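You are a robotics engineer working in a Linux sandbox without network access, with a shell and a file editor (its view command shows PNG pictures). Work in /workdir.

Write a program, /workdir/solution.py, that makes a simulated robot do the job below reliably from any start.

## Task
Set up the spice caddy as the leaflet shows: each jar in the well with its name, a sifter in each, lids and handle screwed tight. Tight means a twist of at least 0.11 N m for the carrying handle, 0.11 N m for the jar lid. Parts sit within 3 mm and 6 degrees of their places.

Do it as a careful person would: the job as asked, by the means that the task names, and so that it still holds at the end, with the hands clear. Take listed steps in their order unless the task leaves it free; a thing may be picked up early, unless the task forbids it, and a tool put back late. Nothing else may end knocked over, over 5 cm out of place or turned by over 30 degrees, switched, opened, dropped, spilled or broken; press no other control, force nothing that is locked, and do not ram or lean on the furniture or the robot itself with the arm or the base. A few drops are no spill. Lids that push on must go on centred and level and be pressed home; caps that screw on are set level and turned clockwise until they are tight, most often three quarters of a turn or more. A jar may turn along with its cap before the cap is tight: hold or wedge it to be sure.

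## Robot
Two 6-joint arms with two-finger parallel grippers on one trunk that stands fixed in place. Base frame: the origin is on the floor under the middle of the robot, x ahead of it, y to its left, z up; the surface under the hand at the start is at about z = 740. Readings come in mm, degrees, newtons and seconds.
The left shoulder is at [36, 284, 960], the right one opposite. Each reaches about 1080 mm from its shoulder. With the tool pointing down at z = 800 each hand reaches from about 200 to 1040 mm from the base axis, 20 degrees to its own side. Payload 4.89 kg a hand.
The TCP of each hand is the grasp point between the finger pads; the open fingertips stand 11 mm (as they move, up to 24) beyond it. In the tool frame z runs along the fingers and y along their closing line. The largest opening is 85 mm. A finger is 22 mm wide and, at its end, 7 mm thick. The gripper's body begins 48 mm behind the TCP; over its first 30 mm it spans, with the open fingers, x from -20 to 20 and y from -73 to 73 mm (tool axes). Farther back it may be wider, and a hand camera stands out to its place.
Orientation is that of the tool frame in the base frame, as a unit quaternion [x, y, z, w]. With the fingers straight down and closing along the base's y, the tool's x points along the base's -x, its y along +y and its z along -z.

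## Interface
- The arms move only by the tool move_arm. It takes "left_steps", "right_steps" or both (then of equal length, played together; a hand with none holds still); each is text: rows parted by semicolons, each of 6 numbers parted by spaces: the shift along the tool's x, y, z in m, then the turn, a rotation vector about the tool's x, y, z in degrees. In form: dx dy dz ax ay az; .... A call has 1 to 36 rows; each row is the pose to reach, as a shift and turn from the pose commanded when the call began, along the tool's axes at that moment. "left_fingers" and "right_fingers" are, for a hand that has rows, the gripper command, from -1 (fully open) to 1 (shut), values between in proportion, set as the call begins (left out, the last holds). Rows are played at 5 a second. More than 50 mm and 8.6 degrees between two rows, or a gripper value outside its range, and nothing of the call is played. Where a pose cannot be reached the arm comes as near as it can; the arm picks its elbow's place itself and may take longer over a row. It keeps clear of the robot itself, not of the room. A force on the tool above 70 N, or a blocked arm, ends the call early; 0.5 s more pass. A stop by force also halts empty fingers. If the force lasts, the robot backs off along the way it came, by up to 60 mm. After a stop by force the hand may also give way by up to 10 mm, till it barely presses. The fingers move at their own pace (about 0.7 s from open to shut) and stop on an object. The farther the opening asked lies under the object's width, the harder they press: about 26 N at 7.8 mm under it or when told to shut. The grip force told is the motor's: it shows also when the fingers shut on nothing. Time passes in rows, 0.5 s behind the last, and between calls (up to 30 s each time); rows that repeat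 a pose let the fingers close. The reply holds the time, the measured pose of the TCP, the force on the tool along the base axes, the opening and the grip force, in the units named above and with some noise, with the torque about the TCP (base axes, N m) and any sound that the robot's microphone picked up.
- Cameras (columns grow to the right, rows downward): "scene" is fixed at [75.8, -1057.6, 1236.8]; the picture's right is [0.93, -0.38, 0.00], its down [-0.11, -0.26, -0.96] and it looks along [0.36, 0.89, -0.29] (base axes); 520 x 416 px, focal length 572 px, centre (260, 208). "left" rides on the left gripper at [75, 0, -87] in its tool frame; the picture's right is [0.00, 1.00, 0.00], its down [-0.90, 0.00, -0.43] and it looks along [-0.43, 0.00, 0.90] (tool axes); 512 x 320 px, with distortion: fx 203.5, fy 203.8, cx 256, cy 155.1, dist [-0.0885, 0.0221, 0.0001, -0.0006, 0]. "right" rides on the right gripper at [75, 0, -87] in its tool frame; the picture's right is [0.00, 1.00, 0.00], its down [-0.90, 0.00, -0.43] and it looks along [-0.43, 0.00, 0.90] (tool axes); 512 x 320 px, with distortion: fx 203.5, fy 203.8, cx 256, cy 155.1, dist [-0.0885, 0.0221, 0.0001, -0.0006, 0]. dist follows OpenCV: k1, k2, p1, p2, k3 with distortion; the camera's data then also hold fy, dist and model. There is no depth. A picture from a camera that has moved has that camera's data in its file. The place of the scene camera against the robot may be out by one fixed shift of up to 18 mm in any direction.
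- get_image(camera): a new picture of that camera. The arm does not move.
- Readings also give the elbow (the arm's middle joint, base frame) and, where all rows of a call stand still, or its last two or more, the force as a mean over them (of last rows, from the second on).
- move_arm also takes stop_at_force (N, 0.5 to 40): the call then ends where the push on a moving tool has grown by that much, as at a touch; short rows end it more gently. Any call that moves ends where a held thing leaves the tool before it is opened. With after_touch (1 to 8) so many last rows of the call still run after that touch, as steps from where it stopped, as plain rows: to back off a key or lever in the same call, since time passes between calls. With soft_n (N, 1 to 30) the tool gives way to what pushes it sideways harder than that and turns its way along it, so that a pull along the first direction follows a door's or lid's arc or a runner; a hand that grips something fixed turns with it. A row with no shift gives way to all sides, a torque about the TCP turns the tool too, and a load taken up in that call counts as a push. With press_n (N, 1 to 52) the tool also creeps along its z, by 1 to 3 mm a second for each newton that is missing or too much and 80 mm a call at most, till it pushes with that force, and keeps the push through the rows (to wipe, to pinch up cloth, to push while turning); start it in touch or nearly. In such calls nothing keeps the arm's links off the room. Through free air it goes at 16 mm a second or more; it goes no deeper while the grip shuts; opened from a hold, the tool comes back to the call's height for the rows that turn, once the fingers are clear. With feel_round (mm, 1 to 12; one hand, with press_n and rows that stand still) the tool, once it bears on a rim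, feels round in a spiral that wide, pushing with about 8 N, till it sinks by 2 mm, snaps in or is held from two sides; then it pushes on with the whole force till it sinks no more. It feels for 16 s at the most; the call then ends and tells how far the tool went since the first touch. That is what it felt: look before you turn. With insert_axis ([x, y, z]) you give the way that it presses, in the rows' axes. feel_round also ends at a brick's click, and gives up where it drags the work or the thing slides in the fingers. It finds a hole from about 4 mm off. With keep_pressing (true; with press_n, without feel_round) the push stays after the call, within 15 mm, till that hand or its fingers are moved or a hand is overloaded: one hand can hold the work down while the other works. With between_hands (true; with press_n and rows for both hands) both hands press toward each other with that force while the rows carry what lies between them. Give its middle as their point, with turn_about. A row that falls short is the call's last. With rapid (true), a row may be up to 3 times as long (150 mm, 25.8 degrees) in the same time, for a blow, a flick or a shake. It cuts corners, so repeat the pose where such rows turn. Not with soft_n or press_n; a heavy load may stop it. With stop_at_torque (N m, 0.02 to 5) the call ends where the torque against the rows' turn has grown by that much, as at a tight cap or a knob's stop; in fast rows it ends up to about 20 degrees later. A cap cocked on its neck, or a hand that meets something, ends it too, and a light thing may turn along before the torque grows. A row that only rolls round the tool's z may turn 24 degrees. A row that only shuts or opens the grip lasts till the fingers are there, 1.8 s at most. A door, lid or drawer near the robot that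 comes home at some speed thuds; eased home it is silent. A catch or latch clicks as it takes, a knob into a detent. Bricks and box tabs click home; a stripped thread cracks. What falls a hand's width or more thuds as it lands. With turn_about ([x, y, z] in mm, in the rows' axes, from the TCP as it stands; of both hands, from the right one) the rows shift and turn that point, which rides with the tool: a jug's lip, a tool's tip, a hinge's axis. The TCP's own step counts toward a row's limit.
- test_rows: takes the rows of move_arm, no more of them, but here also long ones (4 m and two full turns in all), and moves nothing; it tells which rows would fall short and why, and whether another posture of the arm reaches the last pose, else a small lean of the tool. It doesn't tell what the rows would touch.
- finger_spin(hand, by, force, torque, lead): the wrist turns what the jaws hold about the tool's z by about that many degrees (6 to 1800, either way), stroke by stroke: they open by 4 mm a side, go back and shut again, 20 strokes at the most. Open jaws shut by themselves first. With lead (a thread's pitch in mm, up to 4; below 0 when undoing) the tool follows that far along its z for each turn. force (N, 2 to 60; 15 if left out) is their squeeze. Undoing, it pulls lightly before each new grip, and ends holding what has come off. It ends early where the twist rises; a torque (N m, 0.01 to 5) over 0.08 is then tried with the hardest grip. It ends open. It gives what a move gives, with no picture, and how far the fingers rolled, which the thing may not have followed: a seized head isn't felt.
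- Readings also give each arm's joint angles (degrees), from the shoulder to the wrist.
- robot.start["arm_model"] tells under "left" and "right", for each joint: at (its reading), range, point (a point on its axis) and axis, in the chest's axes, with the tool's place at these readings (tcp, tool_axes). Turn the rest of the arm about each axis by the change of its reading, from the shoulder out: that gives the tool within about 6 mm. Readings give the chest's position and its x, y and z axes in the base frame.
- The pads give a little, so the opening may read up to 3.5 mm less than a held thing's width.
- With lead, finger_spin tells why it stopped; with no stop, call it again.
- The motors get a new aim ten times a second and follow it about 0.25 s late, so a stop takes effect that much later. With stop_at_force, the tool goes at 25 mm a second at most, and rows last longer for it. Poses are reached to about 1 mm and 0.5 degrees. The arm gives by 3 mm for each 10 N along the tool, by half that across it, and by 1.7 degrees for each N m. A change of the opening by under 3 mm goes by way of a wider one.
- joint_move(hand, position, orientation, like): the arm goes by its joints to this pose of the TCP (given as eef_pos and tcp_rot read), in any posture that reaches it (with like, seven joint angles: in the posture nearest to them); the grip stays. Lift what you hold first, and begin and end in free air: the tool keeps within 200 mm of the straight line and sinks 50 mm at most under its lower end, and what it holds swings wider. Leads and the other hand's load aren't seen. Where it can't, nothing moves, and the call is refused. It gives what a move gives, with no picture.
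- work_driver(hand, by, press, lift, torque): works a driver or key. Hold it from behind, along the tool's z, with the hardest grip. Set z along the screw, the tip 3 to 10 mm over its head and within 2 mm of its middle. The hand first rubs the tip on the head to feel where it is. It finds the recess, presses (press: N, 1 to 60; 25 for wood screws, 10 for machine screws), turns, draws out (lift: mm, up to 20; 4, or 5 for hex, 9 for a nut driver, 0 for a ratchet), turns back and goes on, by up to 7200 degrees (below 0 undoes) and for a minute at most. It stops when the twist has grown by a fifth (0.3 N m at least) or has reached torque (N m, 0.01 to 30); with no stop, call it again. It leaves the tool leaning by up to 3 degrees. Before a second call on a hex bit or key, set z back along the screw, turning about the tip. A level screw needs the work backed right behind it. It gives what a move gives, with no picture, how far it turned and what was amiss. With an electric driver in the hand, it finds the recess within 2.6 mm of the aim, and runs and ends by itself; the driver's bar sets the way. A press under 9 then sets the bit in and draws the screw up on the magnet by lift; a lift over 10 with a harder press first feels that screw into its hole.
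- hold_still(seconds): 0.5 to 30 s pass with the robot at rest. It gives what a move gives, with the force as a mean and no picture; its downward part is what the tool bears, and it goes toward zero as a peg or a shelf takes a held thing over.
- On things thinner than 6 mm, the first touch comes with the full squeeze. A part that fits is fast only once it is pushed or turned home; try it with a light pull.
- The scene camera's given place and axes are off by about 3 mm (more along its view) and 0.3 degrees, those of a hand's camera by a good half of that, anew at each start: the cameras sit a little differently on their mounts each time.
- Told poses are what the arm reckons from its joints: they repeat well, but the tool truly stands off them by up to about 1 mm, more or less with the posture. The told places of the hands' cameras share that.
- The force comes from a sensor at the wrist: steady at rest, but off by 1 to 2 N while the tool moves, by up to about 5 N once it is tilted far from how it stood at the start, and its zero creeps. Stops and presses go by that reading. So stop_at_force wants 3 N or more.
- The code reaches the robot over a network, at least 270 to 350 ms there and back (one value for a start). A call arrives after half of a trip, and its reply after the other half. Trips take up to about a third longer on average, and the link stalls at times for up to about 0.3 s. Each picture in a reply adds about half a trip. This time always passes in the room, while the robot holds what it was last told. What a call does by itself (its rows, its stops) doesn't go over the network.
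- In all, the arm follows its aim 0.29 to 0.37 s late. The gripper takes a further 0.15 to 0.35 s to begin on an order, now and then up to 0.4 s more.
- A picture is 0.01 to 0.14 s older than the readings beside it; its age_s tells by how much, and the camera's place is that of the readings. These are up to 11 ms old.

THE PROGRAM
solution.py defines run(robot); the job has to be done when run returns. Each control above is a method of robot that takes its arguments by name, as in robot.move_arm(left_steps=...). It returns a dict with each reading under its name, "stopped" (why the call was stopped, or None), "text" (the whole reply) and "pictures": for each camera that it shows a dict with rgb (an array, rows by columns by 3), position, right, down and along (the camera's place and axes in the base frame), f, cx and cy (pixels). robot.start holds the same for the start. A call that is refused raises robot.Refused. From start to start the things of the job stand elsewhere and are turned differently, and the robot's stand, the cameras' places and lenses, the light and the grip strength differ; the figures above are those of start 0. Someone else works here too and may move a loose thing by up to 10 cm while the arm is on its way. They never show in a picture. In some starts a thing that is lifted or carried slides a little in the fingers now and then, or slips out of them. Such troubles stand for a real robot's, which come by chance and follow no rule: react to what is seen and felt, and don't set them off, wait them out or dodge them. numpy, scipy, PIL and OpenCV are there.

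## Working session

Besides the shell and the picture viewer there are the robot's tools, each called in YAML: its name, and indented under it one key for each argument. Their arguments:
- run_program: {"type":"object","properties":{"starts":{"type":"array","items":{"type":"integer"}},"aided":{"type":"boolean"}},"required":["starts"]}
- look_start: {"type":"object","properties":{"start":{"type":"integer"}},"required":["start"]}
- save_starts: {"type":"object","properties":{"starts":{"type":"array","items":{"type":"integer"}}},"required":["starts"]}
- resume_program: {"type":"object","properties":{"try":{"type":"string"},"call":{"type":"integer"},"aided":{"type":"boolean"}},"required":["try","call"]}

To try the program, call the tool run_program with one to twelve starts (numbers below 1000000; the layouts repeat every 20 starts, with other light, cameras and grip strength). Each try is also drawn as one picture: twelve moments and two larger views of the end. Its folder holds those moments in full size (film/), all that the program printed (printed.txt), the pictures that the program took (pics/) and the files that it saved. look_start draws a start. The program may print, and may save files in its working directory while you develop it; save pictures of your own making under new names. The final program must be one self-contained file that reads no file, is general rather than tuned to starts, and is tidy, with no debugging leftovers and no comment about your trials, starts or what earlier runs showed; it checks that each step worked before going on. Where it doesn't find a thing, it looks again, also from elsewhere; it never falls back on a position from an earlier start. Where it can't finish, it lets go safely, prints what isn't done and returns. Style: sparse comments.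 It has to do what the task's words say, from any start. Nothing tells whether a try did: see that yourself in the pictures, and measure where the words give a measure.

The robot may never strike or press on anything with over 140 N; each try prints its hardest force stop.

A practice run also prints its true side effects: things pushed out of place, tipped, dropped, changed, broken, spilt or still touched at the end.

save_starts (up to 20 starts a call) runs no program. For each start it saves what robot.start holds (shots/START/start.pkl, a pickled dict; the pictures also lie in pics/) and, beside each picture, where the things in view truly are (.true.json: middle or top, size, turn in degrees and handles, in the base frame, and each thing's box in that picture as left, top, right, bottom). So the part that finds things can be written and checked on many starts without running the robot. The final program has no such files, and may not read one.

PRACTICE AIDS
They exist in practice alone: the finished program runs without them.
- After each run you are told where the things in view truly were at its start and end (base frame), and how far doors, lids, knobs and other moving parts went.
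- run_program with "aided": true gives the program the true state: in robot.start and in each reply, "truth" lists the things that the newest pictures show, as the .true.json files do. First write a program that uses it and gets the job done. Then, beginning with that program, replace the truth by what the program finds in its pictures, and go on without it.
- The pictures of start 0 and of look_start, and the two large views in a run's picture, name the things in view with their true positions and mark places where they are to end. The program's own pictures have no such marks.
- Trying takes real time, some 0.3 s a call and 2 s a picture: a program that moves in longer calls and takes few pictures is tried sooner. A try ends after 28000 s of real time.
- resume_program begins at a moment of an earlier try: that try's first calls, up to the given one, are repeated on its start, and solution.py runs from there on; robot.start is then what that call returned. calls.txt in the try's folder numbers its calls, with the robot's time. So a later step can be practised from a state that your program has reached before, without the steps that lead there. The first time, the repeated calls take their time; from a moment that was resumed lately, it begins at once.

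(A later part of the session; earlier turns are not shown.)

run_program:
  starts: [140,141,142,143,144,145,146,147,148,149,150,151]

```text
start 140: the program ran to its end; ended at 912 s after 404 calls; force stops 0; side effects: none; picture: runs/032_start140/film.png
truly, at the start (base frame, mm): spice caddy middle [575.0, 75.0, 775.0], turned -90.0 degrees; paprika jar middle [703.0, -18.0, 802.0], turned -177.0 degrees; sifter insert middle [534.0, 460.0, 747.0], turned -118.0 degrees; chives jar middle [630.0, -195.0, 802.0], turned 62.0 degrees; sifter insert middle [625.0, 463.0, 747.0], turned 75.0 degrees; garlic jar middle [740.0, 50.0, 802.0], turned 24.0 degrees; sifter insert middle [468.0, 325.0, 747.0], turned 82.0 degrees; pepper jar middle [661.0, 265.0, 802.0], turned 59.0 degrees; sifter insert middle [714.0, 398.0, 759.0], turned -11.0 degrees; carrying handle middle [717.0, -117.0, 827.0], turned -3.0 degrees; jar lid middle [477.0, 2.0, 758.0], turned -168.0 degrees; jar lid middle [723.0, -210.0, 764.0], turned -110.0 degrees; jar lid middle [653.0, -300.0, 759.0], turned 30.0 degrees; jar lid middle [486.0, -67.0, 761.0], turned -16.0 degrees; short walnut board middle [635.0, 75.0, 752.0], turned -90.0 degrees
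truly, at the end (base frame, mm): spice caddy middle [575.0, 75.0, 775.0], turned -90.0 degrees; paprika jar middle [575.0, 201.0, 812.0], turned 179.0 degrees; chives jar middle [575.0, 127.0, 812.0], turned -1.0 degrees; garlic jar middle [575.0, 23.0, 812.0], turned 89.0 degrees; pepper jar middle [576.0, -51.0, 812.0], turned 90.0 degrees; carrying handle middle [575.0, 75.0, 863.0], turned -21.0 degrees; jar lid middle [575.0, 127.0, 861.0], turned 46.0 degrees; jar lid middle [575.0, 23.0, 861.0], turned -142.0 degrees; jar lid middle [576.0, -51.0, 861.0], turned 50.0 degrees; jar lid middle [575.0, 201.0, 861.0], turned -148.0 degrees
The spice caddy is set up.

start 141: the program ran to its end; ended at 1266 s after 530 calls; force stops 0; side effects: none; picture: runs/032_start141/film.png
truly, at the start (base frame, mm): spice caddy middle [625.0, 75.0, 775.0], turned -90.0 degrees; paprika jar middle [657.0, 367.0, 802.0], turned -167.0 degrees; sifter insert middle [703.0, 427.0, 759.0], turned -101.0 degrees; chives jar middle [635.0, -131.0, 802.0], turned -127.0 degrees; sifter insert middle [770.0, 382.0, 759.0], turned -50.0 degrees; garlic jar middle [598.0, 287.0, 802.0], turned 18.0 degrees; sifter insert middle [614.0, 475.0, 747.0], turned 50.0 degrees; pepper jar middle [475.0, 44.0, 762.0], turned 168.0 degrees; sifter insert middle [790.0, 142.0, 759.0], turned 33.0 degrees; carrying handle middle [880.0, -191.0, 815.0], turned -66.0 degrees; jar lid middle [587.0, -308.0, 752.0], turned 135.0 degrees; jar lid middle [559.0, -197.0, 764.0], turned 178.0 degrees; jar lid middle [697.0, -298.0, 760.0], turned -147.0 degrees; jar lid middle [809.0, -94.0, 764.0], turned -97.0 degrees; short walnut board middle [685.0, 75.0, 752.0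], turned -90.0 degrees
truly, at the end (base frame, mm): spice caddy middle [626.0, 75.0, 775.0], turned -90.0 degrees; paprika jar middle [626.0, 201.0, 812.0], turned 179.0 degrees; chives jar middle [626.0, 127.0, 812.0], turned 89.0 degrees; garlic jar middle [626.0, 23.0, 812.0], turned 89.0 degrees; pepper jar middle [628.0, -51.0, 812.0], turned -90.0 degrees; carrying handle middle [626.0, 75.0, 863.0], turned -70.0 degrees; jar lid middle [626.0, 127.0, 861.0], turned 49.0 degrees; jar lid middle [628.0, -51.0, 861.0], turned 92.0 degrees; jar lid middle [626.0, 201.0, 861.0], turned 177.0 degrees; jar lid middle [626.0, 23.0, 861.0], turned -143.0 degrees
Setback: the paprika jar slipped out of the fingers.
Setback: the sifter slipped out of the fingers.
Setback: the left arm was stopped (stopped in row 1 (left hand): the held thing left the tool; the commanded pose is now the measured one).
The spice caddy is set up.

start 142: the program ran to its end; ended at 942 s after 411 calls; force stops 0; side effects: none; picture: runs/032_start142/film.png
truly, at the start (base frame, mm): spice caddy middle [516.0, 30.0, 771.0], turned 19.0 degrees; paprika jar middle [780.0, 245.0, 802.0], turned 50.0 degrees; sifter insert middle [530.0, 340.0, 750.0], turned 159.0 degrees; chives jar middle [792.0, -184.0, 802.0], turned 164.0 degrees; sifter insert middle [608.0, 290.0, 759.0], turned 91.0 degrees; garlic jar middle [805.0, 171.0, 802.0], turned 1.0 degrees; sifter insert middle [756.0, 383.0, 759.0], turned -165.0 degrees; pepper jar middle [745.0, 70.0, 802.0], turned -90.0 degrees; sifter insert middle [626.0, 406.0, 747.0], turned -161.0 degrees; carrying handle middle [764.0, -5.0, 827.0], turned 109.0 degrees; jar lid middle [510.0, -259.0,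 752.0], turned -130.0 degrees; jar lid middle [846.0, -255.0, 758.0], turned 23.0 degrees; jar lid middle [673.0, -366.0, 752.0], turned -2.0 degrees; jar lid middle [618.0, -299.0, 764.0], turned 26.0 degrees; short walnut board middle [685.0, 25.0, 752.0], turned -90.0 degrees
truly, at the end (base frame, mm): spice caddy middle [514.0, 31.0, 771.0], turned 19.0 degrees; paprika jar middle [393.0, -9.0, 802.0], turned 17.0 degrees; chives jar middle [463.0, 14.0, 805.0], turned -163.0 degrees; garlic jar middle [561.0, 48.0, 810.0], turned -72.0 degrees; pepper jar middle [631.0, 72.0, 813.0], turned -161.0 degrees; carrying handle middle [510.0, 31.0, 859.0], turned -156.0 degrees; jar lid middle [559.0, 48.0, 859.0], turned -53.0 degrees; jar lid middle [391.0, -9.0, 850.0], turned -18.0 degrees; jar lid middle [629.0, 72.0, 862.0], turned 112.0 degrees; jar lid middle [461.0, 14.0, 854.0], turned -37.0 degrees
The spice caddy is set up.

start 143: the program ran to its end; ended at 878 s after 403 calls; force stops 0; side effects: none; picture: runs/032_start143/film.png
truly, at the start (base frame, mm): spice caddy middle [544.0, -36.0, 772.0], turned 175.0 degrees; paprika jar middle [771.0, 183.0, 802.0], turned -9.0 degrees; sifter insert middle [750.0, 285.0, 759.0], turned 26.0 degrees; chives jar middle [806.0, -146.0, 802.0], turned -105.0 degrees; sifter insert middle [581.0, 297.0, 759.0], turned -179.0 degrees; garlic jar middle [579.0, 117.0, 802.0], turned 75.0 degrees; sifter insert middle [511.0, 122.0, 747.0], turned 160.0 degrees; pepper jar middle [625.0, -144.0, 802.0], turned -127.0 degrees; sifter insert middle [616.0, 357.0, 747.0], turned -114.0 degrees; carrying handle middle [515.0, -164.0, 815.0], turned -64.0 degrees; jar lid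 middle [668.0, -410.0, 752.0], turned 27.0 degrees; jar lid middle [705.0, -177.0, 764.0], turned -166.0 degrees; jar lid middle [513.0, -255.0, 752.0], turned -35.0 degrees; jar lid middle [525.0, -335.0, 758.0], turned -105.0 degrees; short walnut board middle [685.0, -25.0, 752.0], turned -90.0 degrees; spice caddy leaflet middle [951.0, -74.0, 873.0], turned -90.0 degrees
truly, at the end (base frame, mm): spice caddy middle [543.0, -34.0, 772.0], turned 174.0 degrees; paprika jar middle [666.0, -47.0, 816.0], turned -97.0 degrees; chives jar middle [592.0, -39.0, 812.0], turned 83.0 degrees; garlic jar middle [489.0, -29.0, 806.0], turned 83.0 degrees; pepper jar middle [416.0, -22.0, 802.0], turned -97.0 degrees; carrying handle middle [538.0, -34.0, 860.0], turned 14.0 degrees; jar lid middle [413.0, -22.0, 850.0], turned 55.0 degrees; jar lid middle [589.0, -39.0, 861.0], turned -128.0 degrees; jar lid middle [486.0, -29.0, 855.0], turned -107.0 degrees; jar lid middle [663.0, -47.0, 865.0], turned -126.0 degrees
The spice caddy is set up.

start 144: the program ran to its end; ended at 1062 s after 452 calls; force stops 0; side effects: none; picture: runs/032_start144/film.png
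truly, at the start (base frame, mm): spice caddy middle [597.0, -18.0, 773.0], turned -123.0 degrees; paprika jar middle [821.0, -46.0, 802.0], turned 95.0 degrees; sifter insert middle [738.0, 203.0, 759.0], turned -171.0 degrees; chives jar middle [849.0, -389.0, 802.0], turned 45.0 degrees; sifter insert middle [803.0, 210.0, 759.0], turned 115.0 degrees; garlic jar middle [780.0, 99.0, 802.0], turned -91.0 degrees; sifter insert middle [583.0, 210.0, 759.0], turned -31.0 degrees; pepper jar middle [692.0, 296.0, 802.0], turned -143.0 degrees; sifter insert middle [606.0, 298.0, 759.0], turned -33.0 degrees; carrying handle middle [761.0, -351.0, 827.0], turned -118.0 degrees; jar lid middle [678.0, -419.0, 752.0], turned -110.0 degrees; jar lid middle [610.0, -321.0, 764.0], turned 103.0 degrees; jar lid middle [546.0, -231.0, 752.0], turned 19.0 degrees; jar lid middle [748.0, -275.0, 764.0], turned 32.0 degrees; short walnut board middle [718.0, -36.0, 752.0], turned -91.0 degrees
truly, at the end (base frame, mm): spice caddy middle [598.0, -17.0, 773.0], turned -121.0 degrees; paprika jar middle [662.0, 90.0, 813.0], turned 58.0 degrees; chives jar middle [623.0, 27.0, 811.0], turned -33.0 degrees; garlic jar middle [568.0, -62.0, 809.0], turned -33.0 degrees; pepper jar middle [531.0, -125.0, 807.0], turned 148.0 degrees; carrying handle middle [594.0, -17.0, 861.0], turned -144.0 degrees; jar lid middle [566.0, -62.0, 857.0], turned -83.0 degrees; jar lid middle [621.0, 27.0, 860.0], turned -102.0 degrees; jar lid middle [529.0, -125.0, 856.0], turned -68.0 degrees; jar lid middle [659.0, 90.0, 862.0], turned -132.0 degrees
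Setback: the chives jar slipped out of the fingers.
The spice caddy is set up.

start 145: the program ran to its end; ended at 958 s after 437 calls; force stops 0; side effects: none; picture: runs/032_start145/film.png
truly, at the start (base frame, mm): spice caddy middle [575.0, 75.0, 775.0], turned -90.0 degrees; paprika jar middle [740.0, -98.0, 802.0], turned -110.0 degrees; sifter insert middle [485.0, 111.0, 753.0], turned -59.0 degrees; chives jar middle [394.0, -229.0, 762.0], turned -103.0 degrees; sifter insert middle [485.0, 232.0, 753.0], turned -95.0 degrees; garlic jar middle [729.0, 290.0, 802.0], turned 134.0 degrees; sifter insert middle [567.0, 290.0, 759.0], turned 81.0 degrees; pepper jar middle [556.0, -173.0, 802.0], turned 176.0 degrees; sifter insert middle [647.0, 473.0, 747.0], turned 146.0 degrees; carrying handle middle [740.0, -362.0, 753.0], turned 177.0 degrees; jar lid middle [578.0, -305.0, 758.0], turned 178.0 degrees; jar lid middle [801.0, -215.0, 752.0], turned 143.0 degrees; jar lid middle [684.0, 71.0, 764.0], turned 70.0 degrees; jar lid middle [481.0, -31.0, 759.0], turned 23.0 degrees; short walnut board middle [635.0, 75.0, 752.0], turned -90.0 degrees; spice caddy leaflet middle [906.0, 142.0, 873.0], turned -93.0 degrees
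truly, at the end (base frame, mm): spice caddy middle [576.0, 76.0, 775.0], turned -90.0 degrees; paprika jar middle [576.0, 201.0, 812.0], turned -91.0 degrees; chives jar middle [576.0, 128.0, 812.0], turned -92.0 degrees; garlic jar middle [576.0, 23.0, 812.0], turned 179.0 degrees; pepper jar middle [577.0, -50.0, 812.0], turned 179.0 degrees; carrying handle middle [576.0, 76.0, 863.0], turned 155.0 degrees; jar lid middle [576.0, 128.0, 861.0], turned 96.0 degrees; jar lid middle [577.0, -50.0, 861.0], turned 71.0 degrees; jar lid middle [576.0, 23.0, 861.0], turned -23.0 degrees; jar lid middle [576.0, 201.0, 861.0], turned -109.0 degrees
The spice caddy is set up.

start 146: the program ran to its end; ended at 1263 s after 521 calls; force stops 0; side effects: none; picture: runs/032_start146/film.png
truly, at the start (base frame, mm): spice caddy middle [523.0, 73.0, 771.0], turned -18.0 degrees; paprika jar middle [600.0, -280.0, 802.0], turned 104.0 degrees; sifter insert middle [566.0, 344.0, 753.0], turned -152.0 degrees; chives jar middle [814.0, -332.0, 802.0], turned 136.0 degrees; sifter insert middle [808.0, 203.0, 759.0], turned -113.0 degrees; garlic jar middle [589.0, -109.0, 802.0], turned -59.0 degrees; sifter insert middle [675.0, -102.0, 759.0], turned 163.0 degrees; pepper jar middle [772.0, 281.0, 802.0], turned -37.0 degrees; sifter insert middle [691.0, 319.0, 759.0], turned 113.0 degrees; carrying handle middle [812.0, 23.0, 827.0], turned 103.0 degrees; jar lid middle [526.0, -365.0, 758.0], turned -90.0 degrees; jar lid middle [685.0, -180.0, 764.0], turned -63.0 degrees; jar lid middle [715.0, -398.0, 760.0], turned -109.0 degrees; jar lid middle [769.0, -233.0, 764.0], turned -87.0 degrees; short walnut board middle [685.0, -25.0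, 752.0], turned -90.0 degrees
truly, at the end (base frame, mm): spice caddy middle [521.0, 73.0, 771.0], turned -18.0 degrees; paprika jar middle [400.0, 112.0, 802.0], turned 160.0 degrees; chives jar middle [470.0, 89.0, 805.0], turned 161.0 degrees; garlic jar middle [568.0, 57.0, 810.0], turned 161.0 degrees; pepper jar middle [638.0, 34.0, 814.0], turned -108.0 degrees; carrying handle middle [517.0, 73.0, 859.0], turned 154.0 degrees; jar lid middle [467.0, 89.0, 854.0], turned 155.0 degrees; jar lid middle [636.0, 34.0, 863.0], turned -107.0 degrees; jar lid middle [397.0, 112.0, 850.0], turned -76.0 degrees; jar lid middle [566.0, 57.0, 859.0], turned -46.0 degrees
Setback: the garlic jar slipped out of the fingers.
Setback: the right arm was stopped (stopped in row 1 (right hand): the held thing left the tool; the commanded pose is now the measured one).
Setback: the sifter was not gripped squarely.
Setback: the sifter slipped out of the fingers.
Setback: the right arm was stopped (out of reach).
The spice caddy is set up.

start 147: the program ran to its end; ended at 1285 s after 540 calls; force stops 0; side effects: none; picture: runs/032_start147/film.png
truly, at the start (base frame, mm): spice caddy middle [540.0, 51.0, 772.0], turned -146.0 degrees; paprika jar middle [922.0, -220.0, 762.0], turned -163.0 degrees; sifter insert middle [520.0, 232.0, 747.0], turned -145.0 degrees; chives jar middle [805.0, 98.0, 802.0], turned 117.0 degrees; sifter insert middle [677.0, 282.0, 759.0], turned 79.0 degrees; garlic jar middle [636.0, 500.0, 762.0], turned -90.0 degrees; sifter insert middle [533.0, 417.0, 753.0], turned -119.0 degrees; pepper jar middle [620.0, 273.0, 802.0], turned -178.0 degrees; sifter insert middle [536.0, 307.0, 754.0], turned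 96.0 degrees; carrying handle middle [551.0, -110.0, 827.0], turned 111.0 degrees; jar lid middle [709.0, -301.0, 759.0], turned 80.0 degrees; jar lid middle [601.0, -175.0, 764.0], turned 158.0 degrees; jar lid middle [766.0, -226.0, 764.0], turned 144.0 degrees; jar lid middle [639.0, -251.0, 764.0], turned -174.0 degrees; short walnut board middle [685.0, 75.0, 752.0], turned -90.0 degrees
truly, at the end (base frame, mm): spice caddy middle [536.0, 52.0, 772.0], turned -147.0 degrees; paprika jar middle [640.0, 120.0, 815.0], turned 122.0 degrees; chives jar middle [578.0, 79.0, 811.0], turned -59.0 degrees; garlic jar middle [490.0, 24.0, 806.0], turned 122.0 degrees; pepper jar middle [428.0, -16.0, 802.0], turned 121.0 degrees; carrying handle middle [531.0, 52.0, 860.0], turned -152.0 degrees; jar lid middle [575.0, 79.0, 860.0], turned -95.0 degrees; jar lid middle [487.0, 24.0, 855.0], turned 90.0 degrees; jar lid middle [425.0, -16.0, 851.0], turned 140.0 degrees; jar lid middle [637.0, 120.0, 863.0], turned -137.0 degrees
Setback: the paprika jar slipped out of the fingers.
Setback: the lid was not gripped squarely.
The spice caddy is set up.

start 148: the program ran to its end; ended at 985 s after 443 calls; force stops 0; side effects: none; picture: runs/032_start148/film.png
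truly, at the start (base frame, mm): spice caddy middle [675.0, -25.0, 775.0], turned -90.0 degrees; paprika jar middle [723.0, -304.0, 802.0], turned 31.0 degrees; sifter insert middle [568.0, -39.0, 747.0], turned -72.0 degrees; chives jar middle [764.0, -231.0, 802.0], turned 32.0 degrees; sifter insert middle [789.0, 328.0, 759.0], turned -129.0 degrees; garlic jar middle [507.0, 252.0, 762.0], turned -80.0 degrees; sifter insert middle [862.0, -20.0, 759.0], turned 161.0 degrees; pepper jar middle [821.0, 211.0, 802.0], turned -40.0 degrees; sifter insert middle [575.0, 165.0, 747.0], turned 20.0 degrees; carrying handle middle [511.0, -139.0, 753.0], turned 94.0 degrees; jar lid middle [588.0, -354.0, 762.0], turned 141.0 degrees; jar lid middle [587.0, -212.0, 761.0], turned -4.0 degrees; jar lid middle [870.0, -363.0, 764.0], turned -120.0 degrees; jar lid middle [736.0, -380.0, 764.0], turned -127.0 degrees; short walnut board middle [735.0, -25.0, 752.0], turned -90.0 degrees
truly, at the end (base frame, mm): spice caddy middle [676.0, -26.0, 775.0], turned -90.0 degrees; paprika jar middle [676.0, 100.0, 812.0], turned -1.0 degrees; chives jar middle [676.0, 26.0, 812.0], turned -91.0 degrees; garlic jar middle [676.0, -78.0, 812.0], turned -1.0 degrees; pepper jar middle [677.0, -152.0, 812.0], turned 0.0 degrees; carrying handle middle [676.0, -26.0, 863.0], turned 22.0 degrees; jar lid middle [676.0, 26.0, 861.0], turned -40.0 degrees; jar lid middle [676.0, 100.0, 861.0], turned -109.0 degrees; jar lid middle [677.0, -152.0, 861.0], turned 169.0 degrees; jar lid middle [676.0, -78.0, 861.0], turned -144.0 degrees
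The spice caddy is set up.

start 149: the program ran to its end; ended at 984 s after 444 calls; force stops 0; side effects: none; picture: runs/032_start149/film.png
truly, at the start (base frame, mm): spice caddy middle [599.0, -29.0, 775.0], turned 93.0 degrees; paprika jar middle [710.0, 124.0, 802.0], turned 58.0 degrees; sifter insert middle [754.0, 200.0, 759.0], turned -67.0 degrees; chives jar middle [738.0, -170.0, 802.0], turned -115.0 degrees; sifter insert middle [485.0, 321.0, 753.0], turned 119.0 degrees; garlic jar middle [624.0, 411.0, 762.0], turned -118.0 degrees; sifter insert middle [600.0, 193.0, 759.0], turned -132.0 degrees; pepper jar middle [717.0, -11.0, 802.0], turned -54.0 degrees; sifter insert middle [484.0, 121.0, 754.0], turned -118.0 degrees; carrying handle middle [580.0, -268.0, 827.0], turned 58.0 degrees; jar lid middle [487.0, -222.0, 761.0], turned -90.0 degrees; jar lid middle [482.0, -341.0, 760.0], turned -33.0 degrees; jar lid middle [464.0, -31.0, 752.0], turned -30.0 degrees; jar lid middle [741.0, -342.0, 764.0], turned -20.0 degrees; short walnut board middle [635.0, -25.0, 752.0], turned -90.0 degrees
truly, at the end (base frame, mm): spice caddy middle [600.0, -29.0, 775.0], turned 93.0 degrees; paprika jar middle [607.0, -155.0, 812.0], turned 92.0 degrees; chives jar middle [603.0, -80.0, 812.0], turned 2.0 degrees; garlic jar middle [598.0, 23.0, 812.0], turned 92.0 degrees; pepper jar middle [595.0, 97.0, 812.0], turned 3.0 degrees; carrying handle middle [600.0, -29.0, 863.0], turned 54.0 degrees; jar lid middle [607.0, -155.0, 861.0], turned -164.0 degrees; jar lid middle [603.0, -80.0, 861.0], turned -55.0 degrees; jar lid middle [598.0, 23.0, 861.0], turned 149.0 degrees; jar lid middle [595.0, 97.0, 861.0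], turned -148.0 degrees
The spice caddy is set up.

start 150: the program ran to its end; ended at 1042 s after 470 calls; force stops 0; side effects: none; picture: runs/032_start150/film.png
truly, at the start (base frame, mm): spice caddy middle [625.0, -25.0, 775.0], turned -90.0 degrees; paprika jar middle [470.0, 117.0, 762.0], turned -9.0 degrees; sifter insert middle [765.0, 89.0, 759.0], turned 26.0 degrees; chives jar middle [466.0, 48.0, 762.0], turned -49.0 degrees; sifter insert middle [765.0, 232.0, 759.0], turned -148.0 degrees; garlic jar middle [794.0, -146.0, 802.0], turned 2.0 degrees; sifter insert middle [513.0, 152.0, 747.0], turned -142.0 degrees; pepper jar middle [645.0, 257.0, 802.0], turned -34.0 degrees; sifter insert middle [535.0, 218.0, 753.0], turned -118.0 degrees; carrying handle middle [464.0, -136.0, 753.0], turned 84.0 degrees; jar lid middle [553.0, -248.0, 764.0], turned 45.0 degrees; jar lid middle [521.0, -342.0, 752.0], turned -16.0 degrees; jar lid middle [652.0, -398.0, 760.0], turned -152.0 degrees; jar lid middle [841.0, -353.0, 759.0], turned -126.0 degrees; short walnut board middle [685.0, -25.0, 752.0], turned -90.0 degrees
truly, at the end (base frame, mm): spice caddy middle [626.0, -25.0, 775.0], turned -90.0 degrees; paprika jar middle [626.0, 101.0, 812.0], turned 89.0 degrees; chives jar middle [625.0, 27.0, 812.0], turned 89.0 degrees; garlic jar middle [626.0, -77.0, 812.0], turned 88.0 degrees; pepper jar middle [626.0, -150.0, 812.0], turned -1.0 degrees; carrying handle middle [626.0, -25.0, 863.0], turned 23.0 degrees; jar lid middle [626.0, -77.0, 861.0], turned 12.0 degrees; jar lid middle [626.0, -150.0, 861.0], turned -87.0 degrees; jar lid middle [626.0, 101.0, 861.0], turned 167.0 degrees; jar lid middle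 [625.0, 27.0, 861.0], turned 60.0 degrees
The spice caddy is set up.

start 151: the program ran to its end; ended at 1000 s after 448 calls; force stops 0; side effects: none; picture: runs/032_start151/film.png
truly, at the start (base frame, mm): spice caddy middle [625.0, 75.0, 775.0], turned -90.0 degrees; paprika jar middle [476.0, -187.0, 762.0], turned -91.0 degrees; sifter insert middle [761.0, 117.0, 759.0], turned 150.0 degrees; chives jar middle [766.0, -23.0, 802.0], turned -80.0 degrees; sifter insert middle [784.0, 344.0, 759.0], turned 77.0 degrees; garlic jar middle [768.0, 214.0, 802.0], turned 38.0 degrees; sifter insert middle [687.0, 406.0, 759.0], turned 162.0 degrees; pepper jar middle [512.0, 243.0, 790.0], turned -119.0 degrees; sifter insert middle [551.0, 325.0, 759.0], turned 119.0 degrees; carrying handle middle [910.0, -238.0, 753.0], turned 85.0 degrees; jar lid middle [525.0, 52.0, 758.0], turned 133.0 degrees; jar lid middle [605.0, -296.0, 760.0], turned 26.0 degrees; jar lid middle [764.0, -125.0, 764.0], turned -127.0 degrees; jar lid middle [713.0, -213.0, 764.0], turned -108.0 degrees; short walnut board middle [685.0, 75.0, 752.0], turned -90.0 degrees; spice caddy leaflet middle [958.0, 132.0, 873.0], turned -90.0 degrees
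truly, at the end (base frame, mm): spice caddy middle [626.0, 76.0, 775.0], turned -90.0 degrees; paprika jar middle [626.0, 201.0, 812.0], turned -91.0 degrees; chives jar middle [626.0, 128.0, 812.0], turned 178.0 degrees; garlic jar middle [626.0, 23.0, 812.0], turned 89.0 degrees; pepper jar middle [626.0, -51.0, 812.0], turned -91.0 degrees; carrying handle middle [626.0, 76.0, 863.0], turned -152.0 degrees; jar lid middle [626.0, 128.0, 861.0], turned -45.0 degrees; jar lid middle [626.0, 201.0, 861.0], turned -15.0 degrees; jar lid middle [626.0, -51.0, 861.0], turned 146.0 degrees; jar lid middle [626.0, 23.0, 861.0], turned -140.0 degrees
The spice caddy is set up.
```

View /workdir/runs/032_start146/film.png

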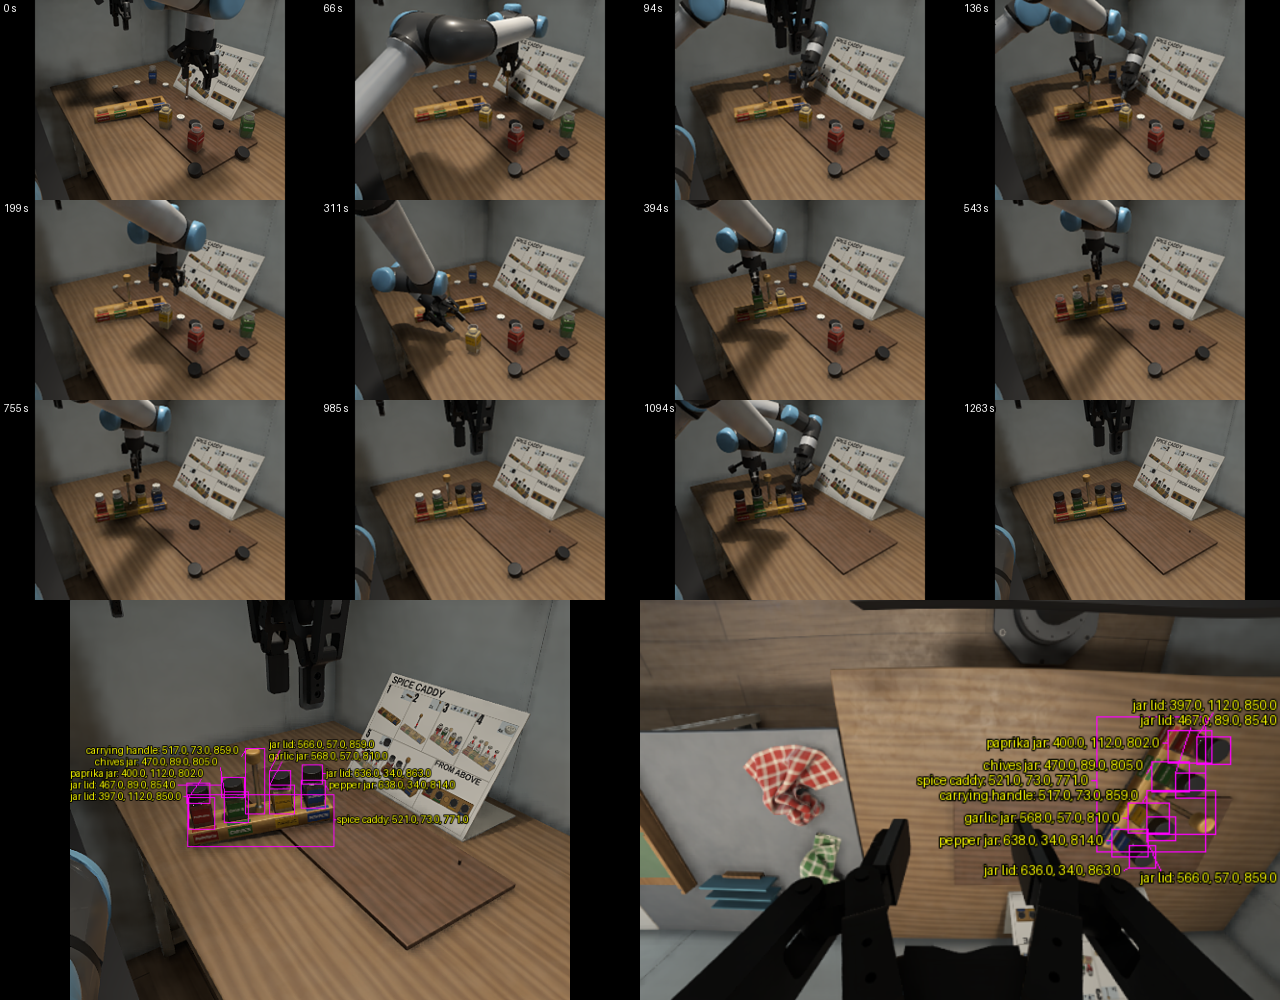

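```bash
cd /workdir; ls runs/032_start146 runs/032_start146/film; cat runs/032_start146/printed.txt; head -c 1500 runs/032_start146/calls.txt
```

```text
runs/032_start146:
calls.txt
film
film.png
pics
printed.txt
solution.py

runs/032_start146/film:
00_0s.png
01_66s.png
02_94s.png
03_136s.png
04_199s.png
05_311s.png
06_394s.png
07_543s.png
08_755s.png
09_985s.png
10_1094s.png
11_1263s.png
Setback: the garlic jar slipped out of the fingers.
Setback: the right arm was stopped (stopped in row 1 (right hand): the held thing left the tool; the commanded pose is now the measured one).
Setback: the sifter was not gripped squarely.
Setback: the sifter slipped out of the fingers.
Setback: the right arm was stopped (out of reach).
The spice caddy is set up.
1 1.3 s move_arm
2 3.5 s move_arm
3 3.8 s get_image
4 4.2 s get_image
5 6.4 s move_arm
6 6.7 s get_image
7 7.2 s get_image
8 9.4 s move_arm
9 9.7 s get_image
10 10.2 s get_image
11 12.7 s move_arm
12 12.9 s get_image
13 13.4 s get_image
14 15.6 s move_arm
15 15.9 s get_image
16 16.4 s get_image
17 18.6 s move_arm
18 18.9 s get_image
19 19.3 s get_image
20 52.5 s move_arm
21 52.8 s test_rows
22 58.5 s move_arm
23 58.8 s get_image
24 60.5 s move_arm
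25 63.3 s move_arm
26 65.8 s move_arm
27 67.4 s move_arm
28 71.8 s move_arm
29 72.1 s get_image
30 74.8 s move_arm
31 77.3 s move_arm
32 77.7 s get_image
33 79.5 s move_arm
34 81.6 s move_arm
35 81.9 s get_image
36 87.4 s move_arm
37 93.8 s move_arm
38 94.1 s get_image
39 96.1 s move_arm
40 98.0 s move_arm
41 100.1 s move_arm
42 106.1 s move_arm
43 106.4 s get_image
44 108.2 s move_arm
45 110.6 s move_arm
46 113.2 s move_arm
47 115.5 s move_arm
48 121.5 s move_arm
49 123.0 s move_arm
50 127.0 s move_arm
51 129.5 s move_arm
52 134.7 s move_arm
53 136.5 s move_arm
54 140.5 s move_arm
55 142.8 s move_arm
56 148.0 s move_arm
57 150.0 s move_arm
58 151.6 s move_arm
59 153.4 s move_arm
60 155.2 s move_arm
61 156.8 s move_arm
62 158.4 s move_arm
63 160.8 s move_arm
64 168.2 s move_arm
65 170.0 s move_arm
66 171.2 s move_arm
67 173.5 s move_arm
68 174.9 s move_arm
69 176.5 s move_arm
70 179.0 s move_arm
71 181.0 s move_arm
72 181.3 s get_image
73 185.6 s move_arm
74 187.8 s move_arm
75 189.2 s move_arm
76 193.8 s move_arm
77 194.2 s test_ro# notes (dev only)
```

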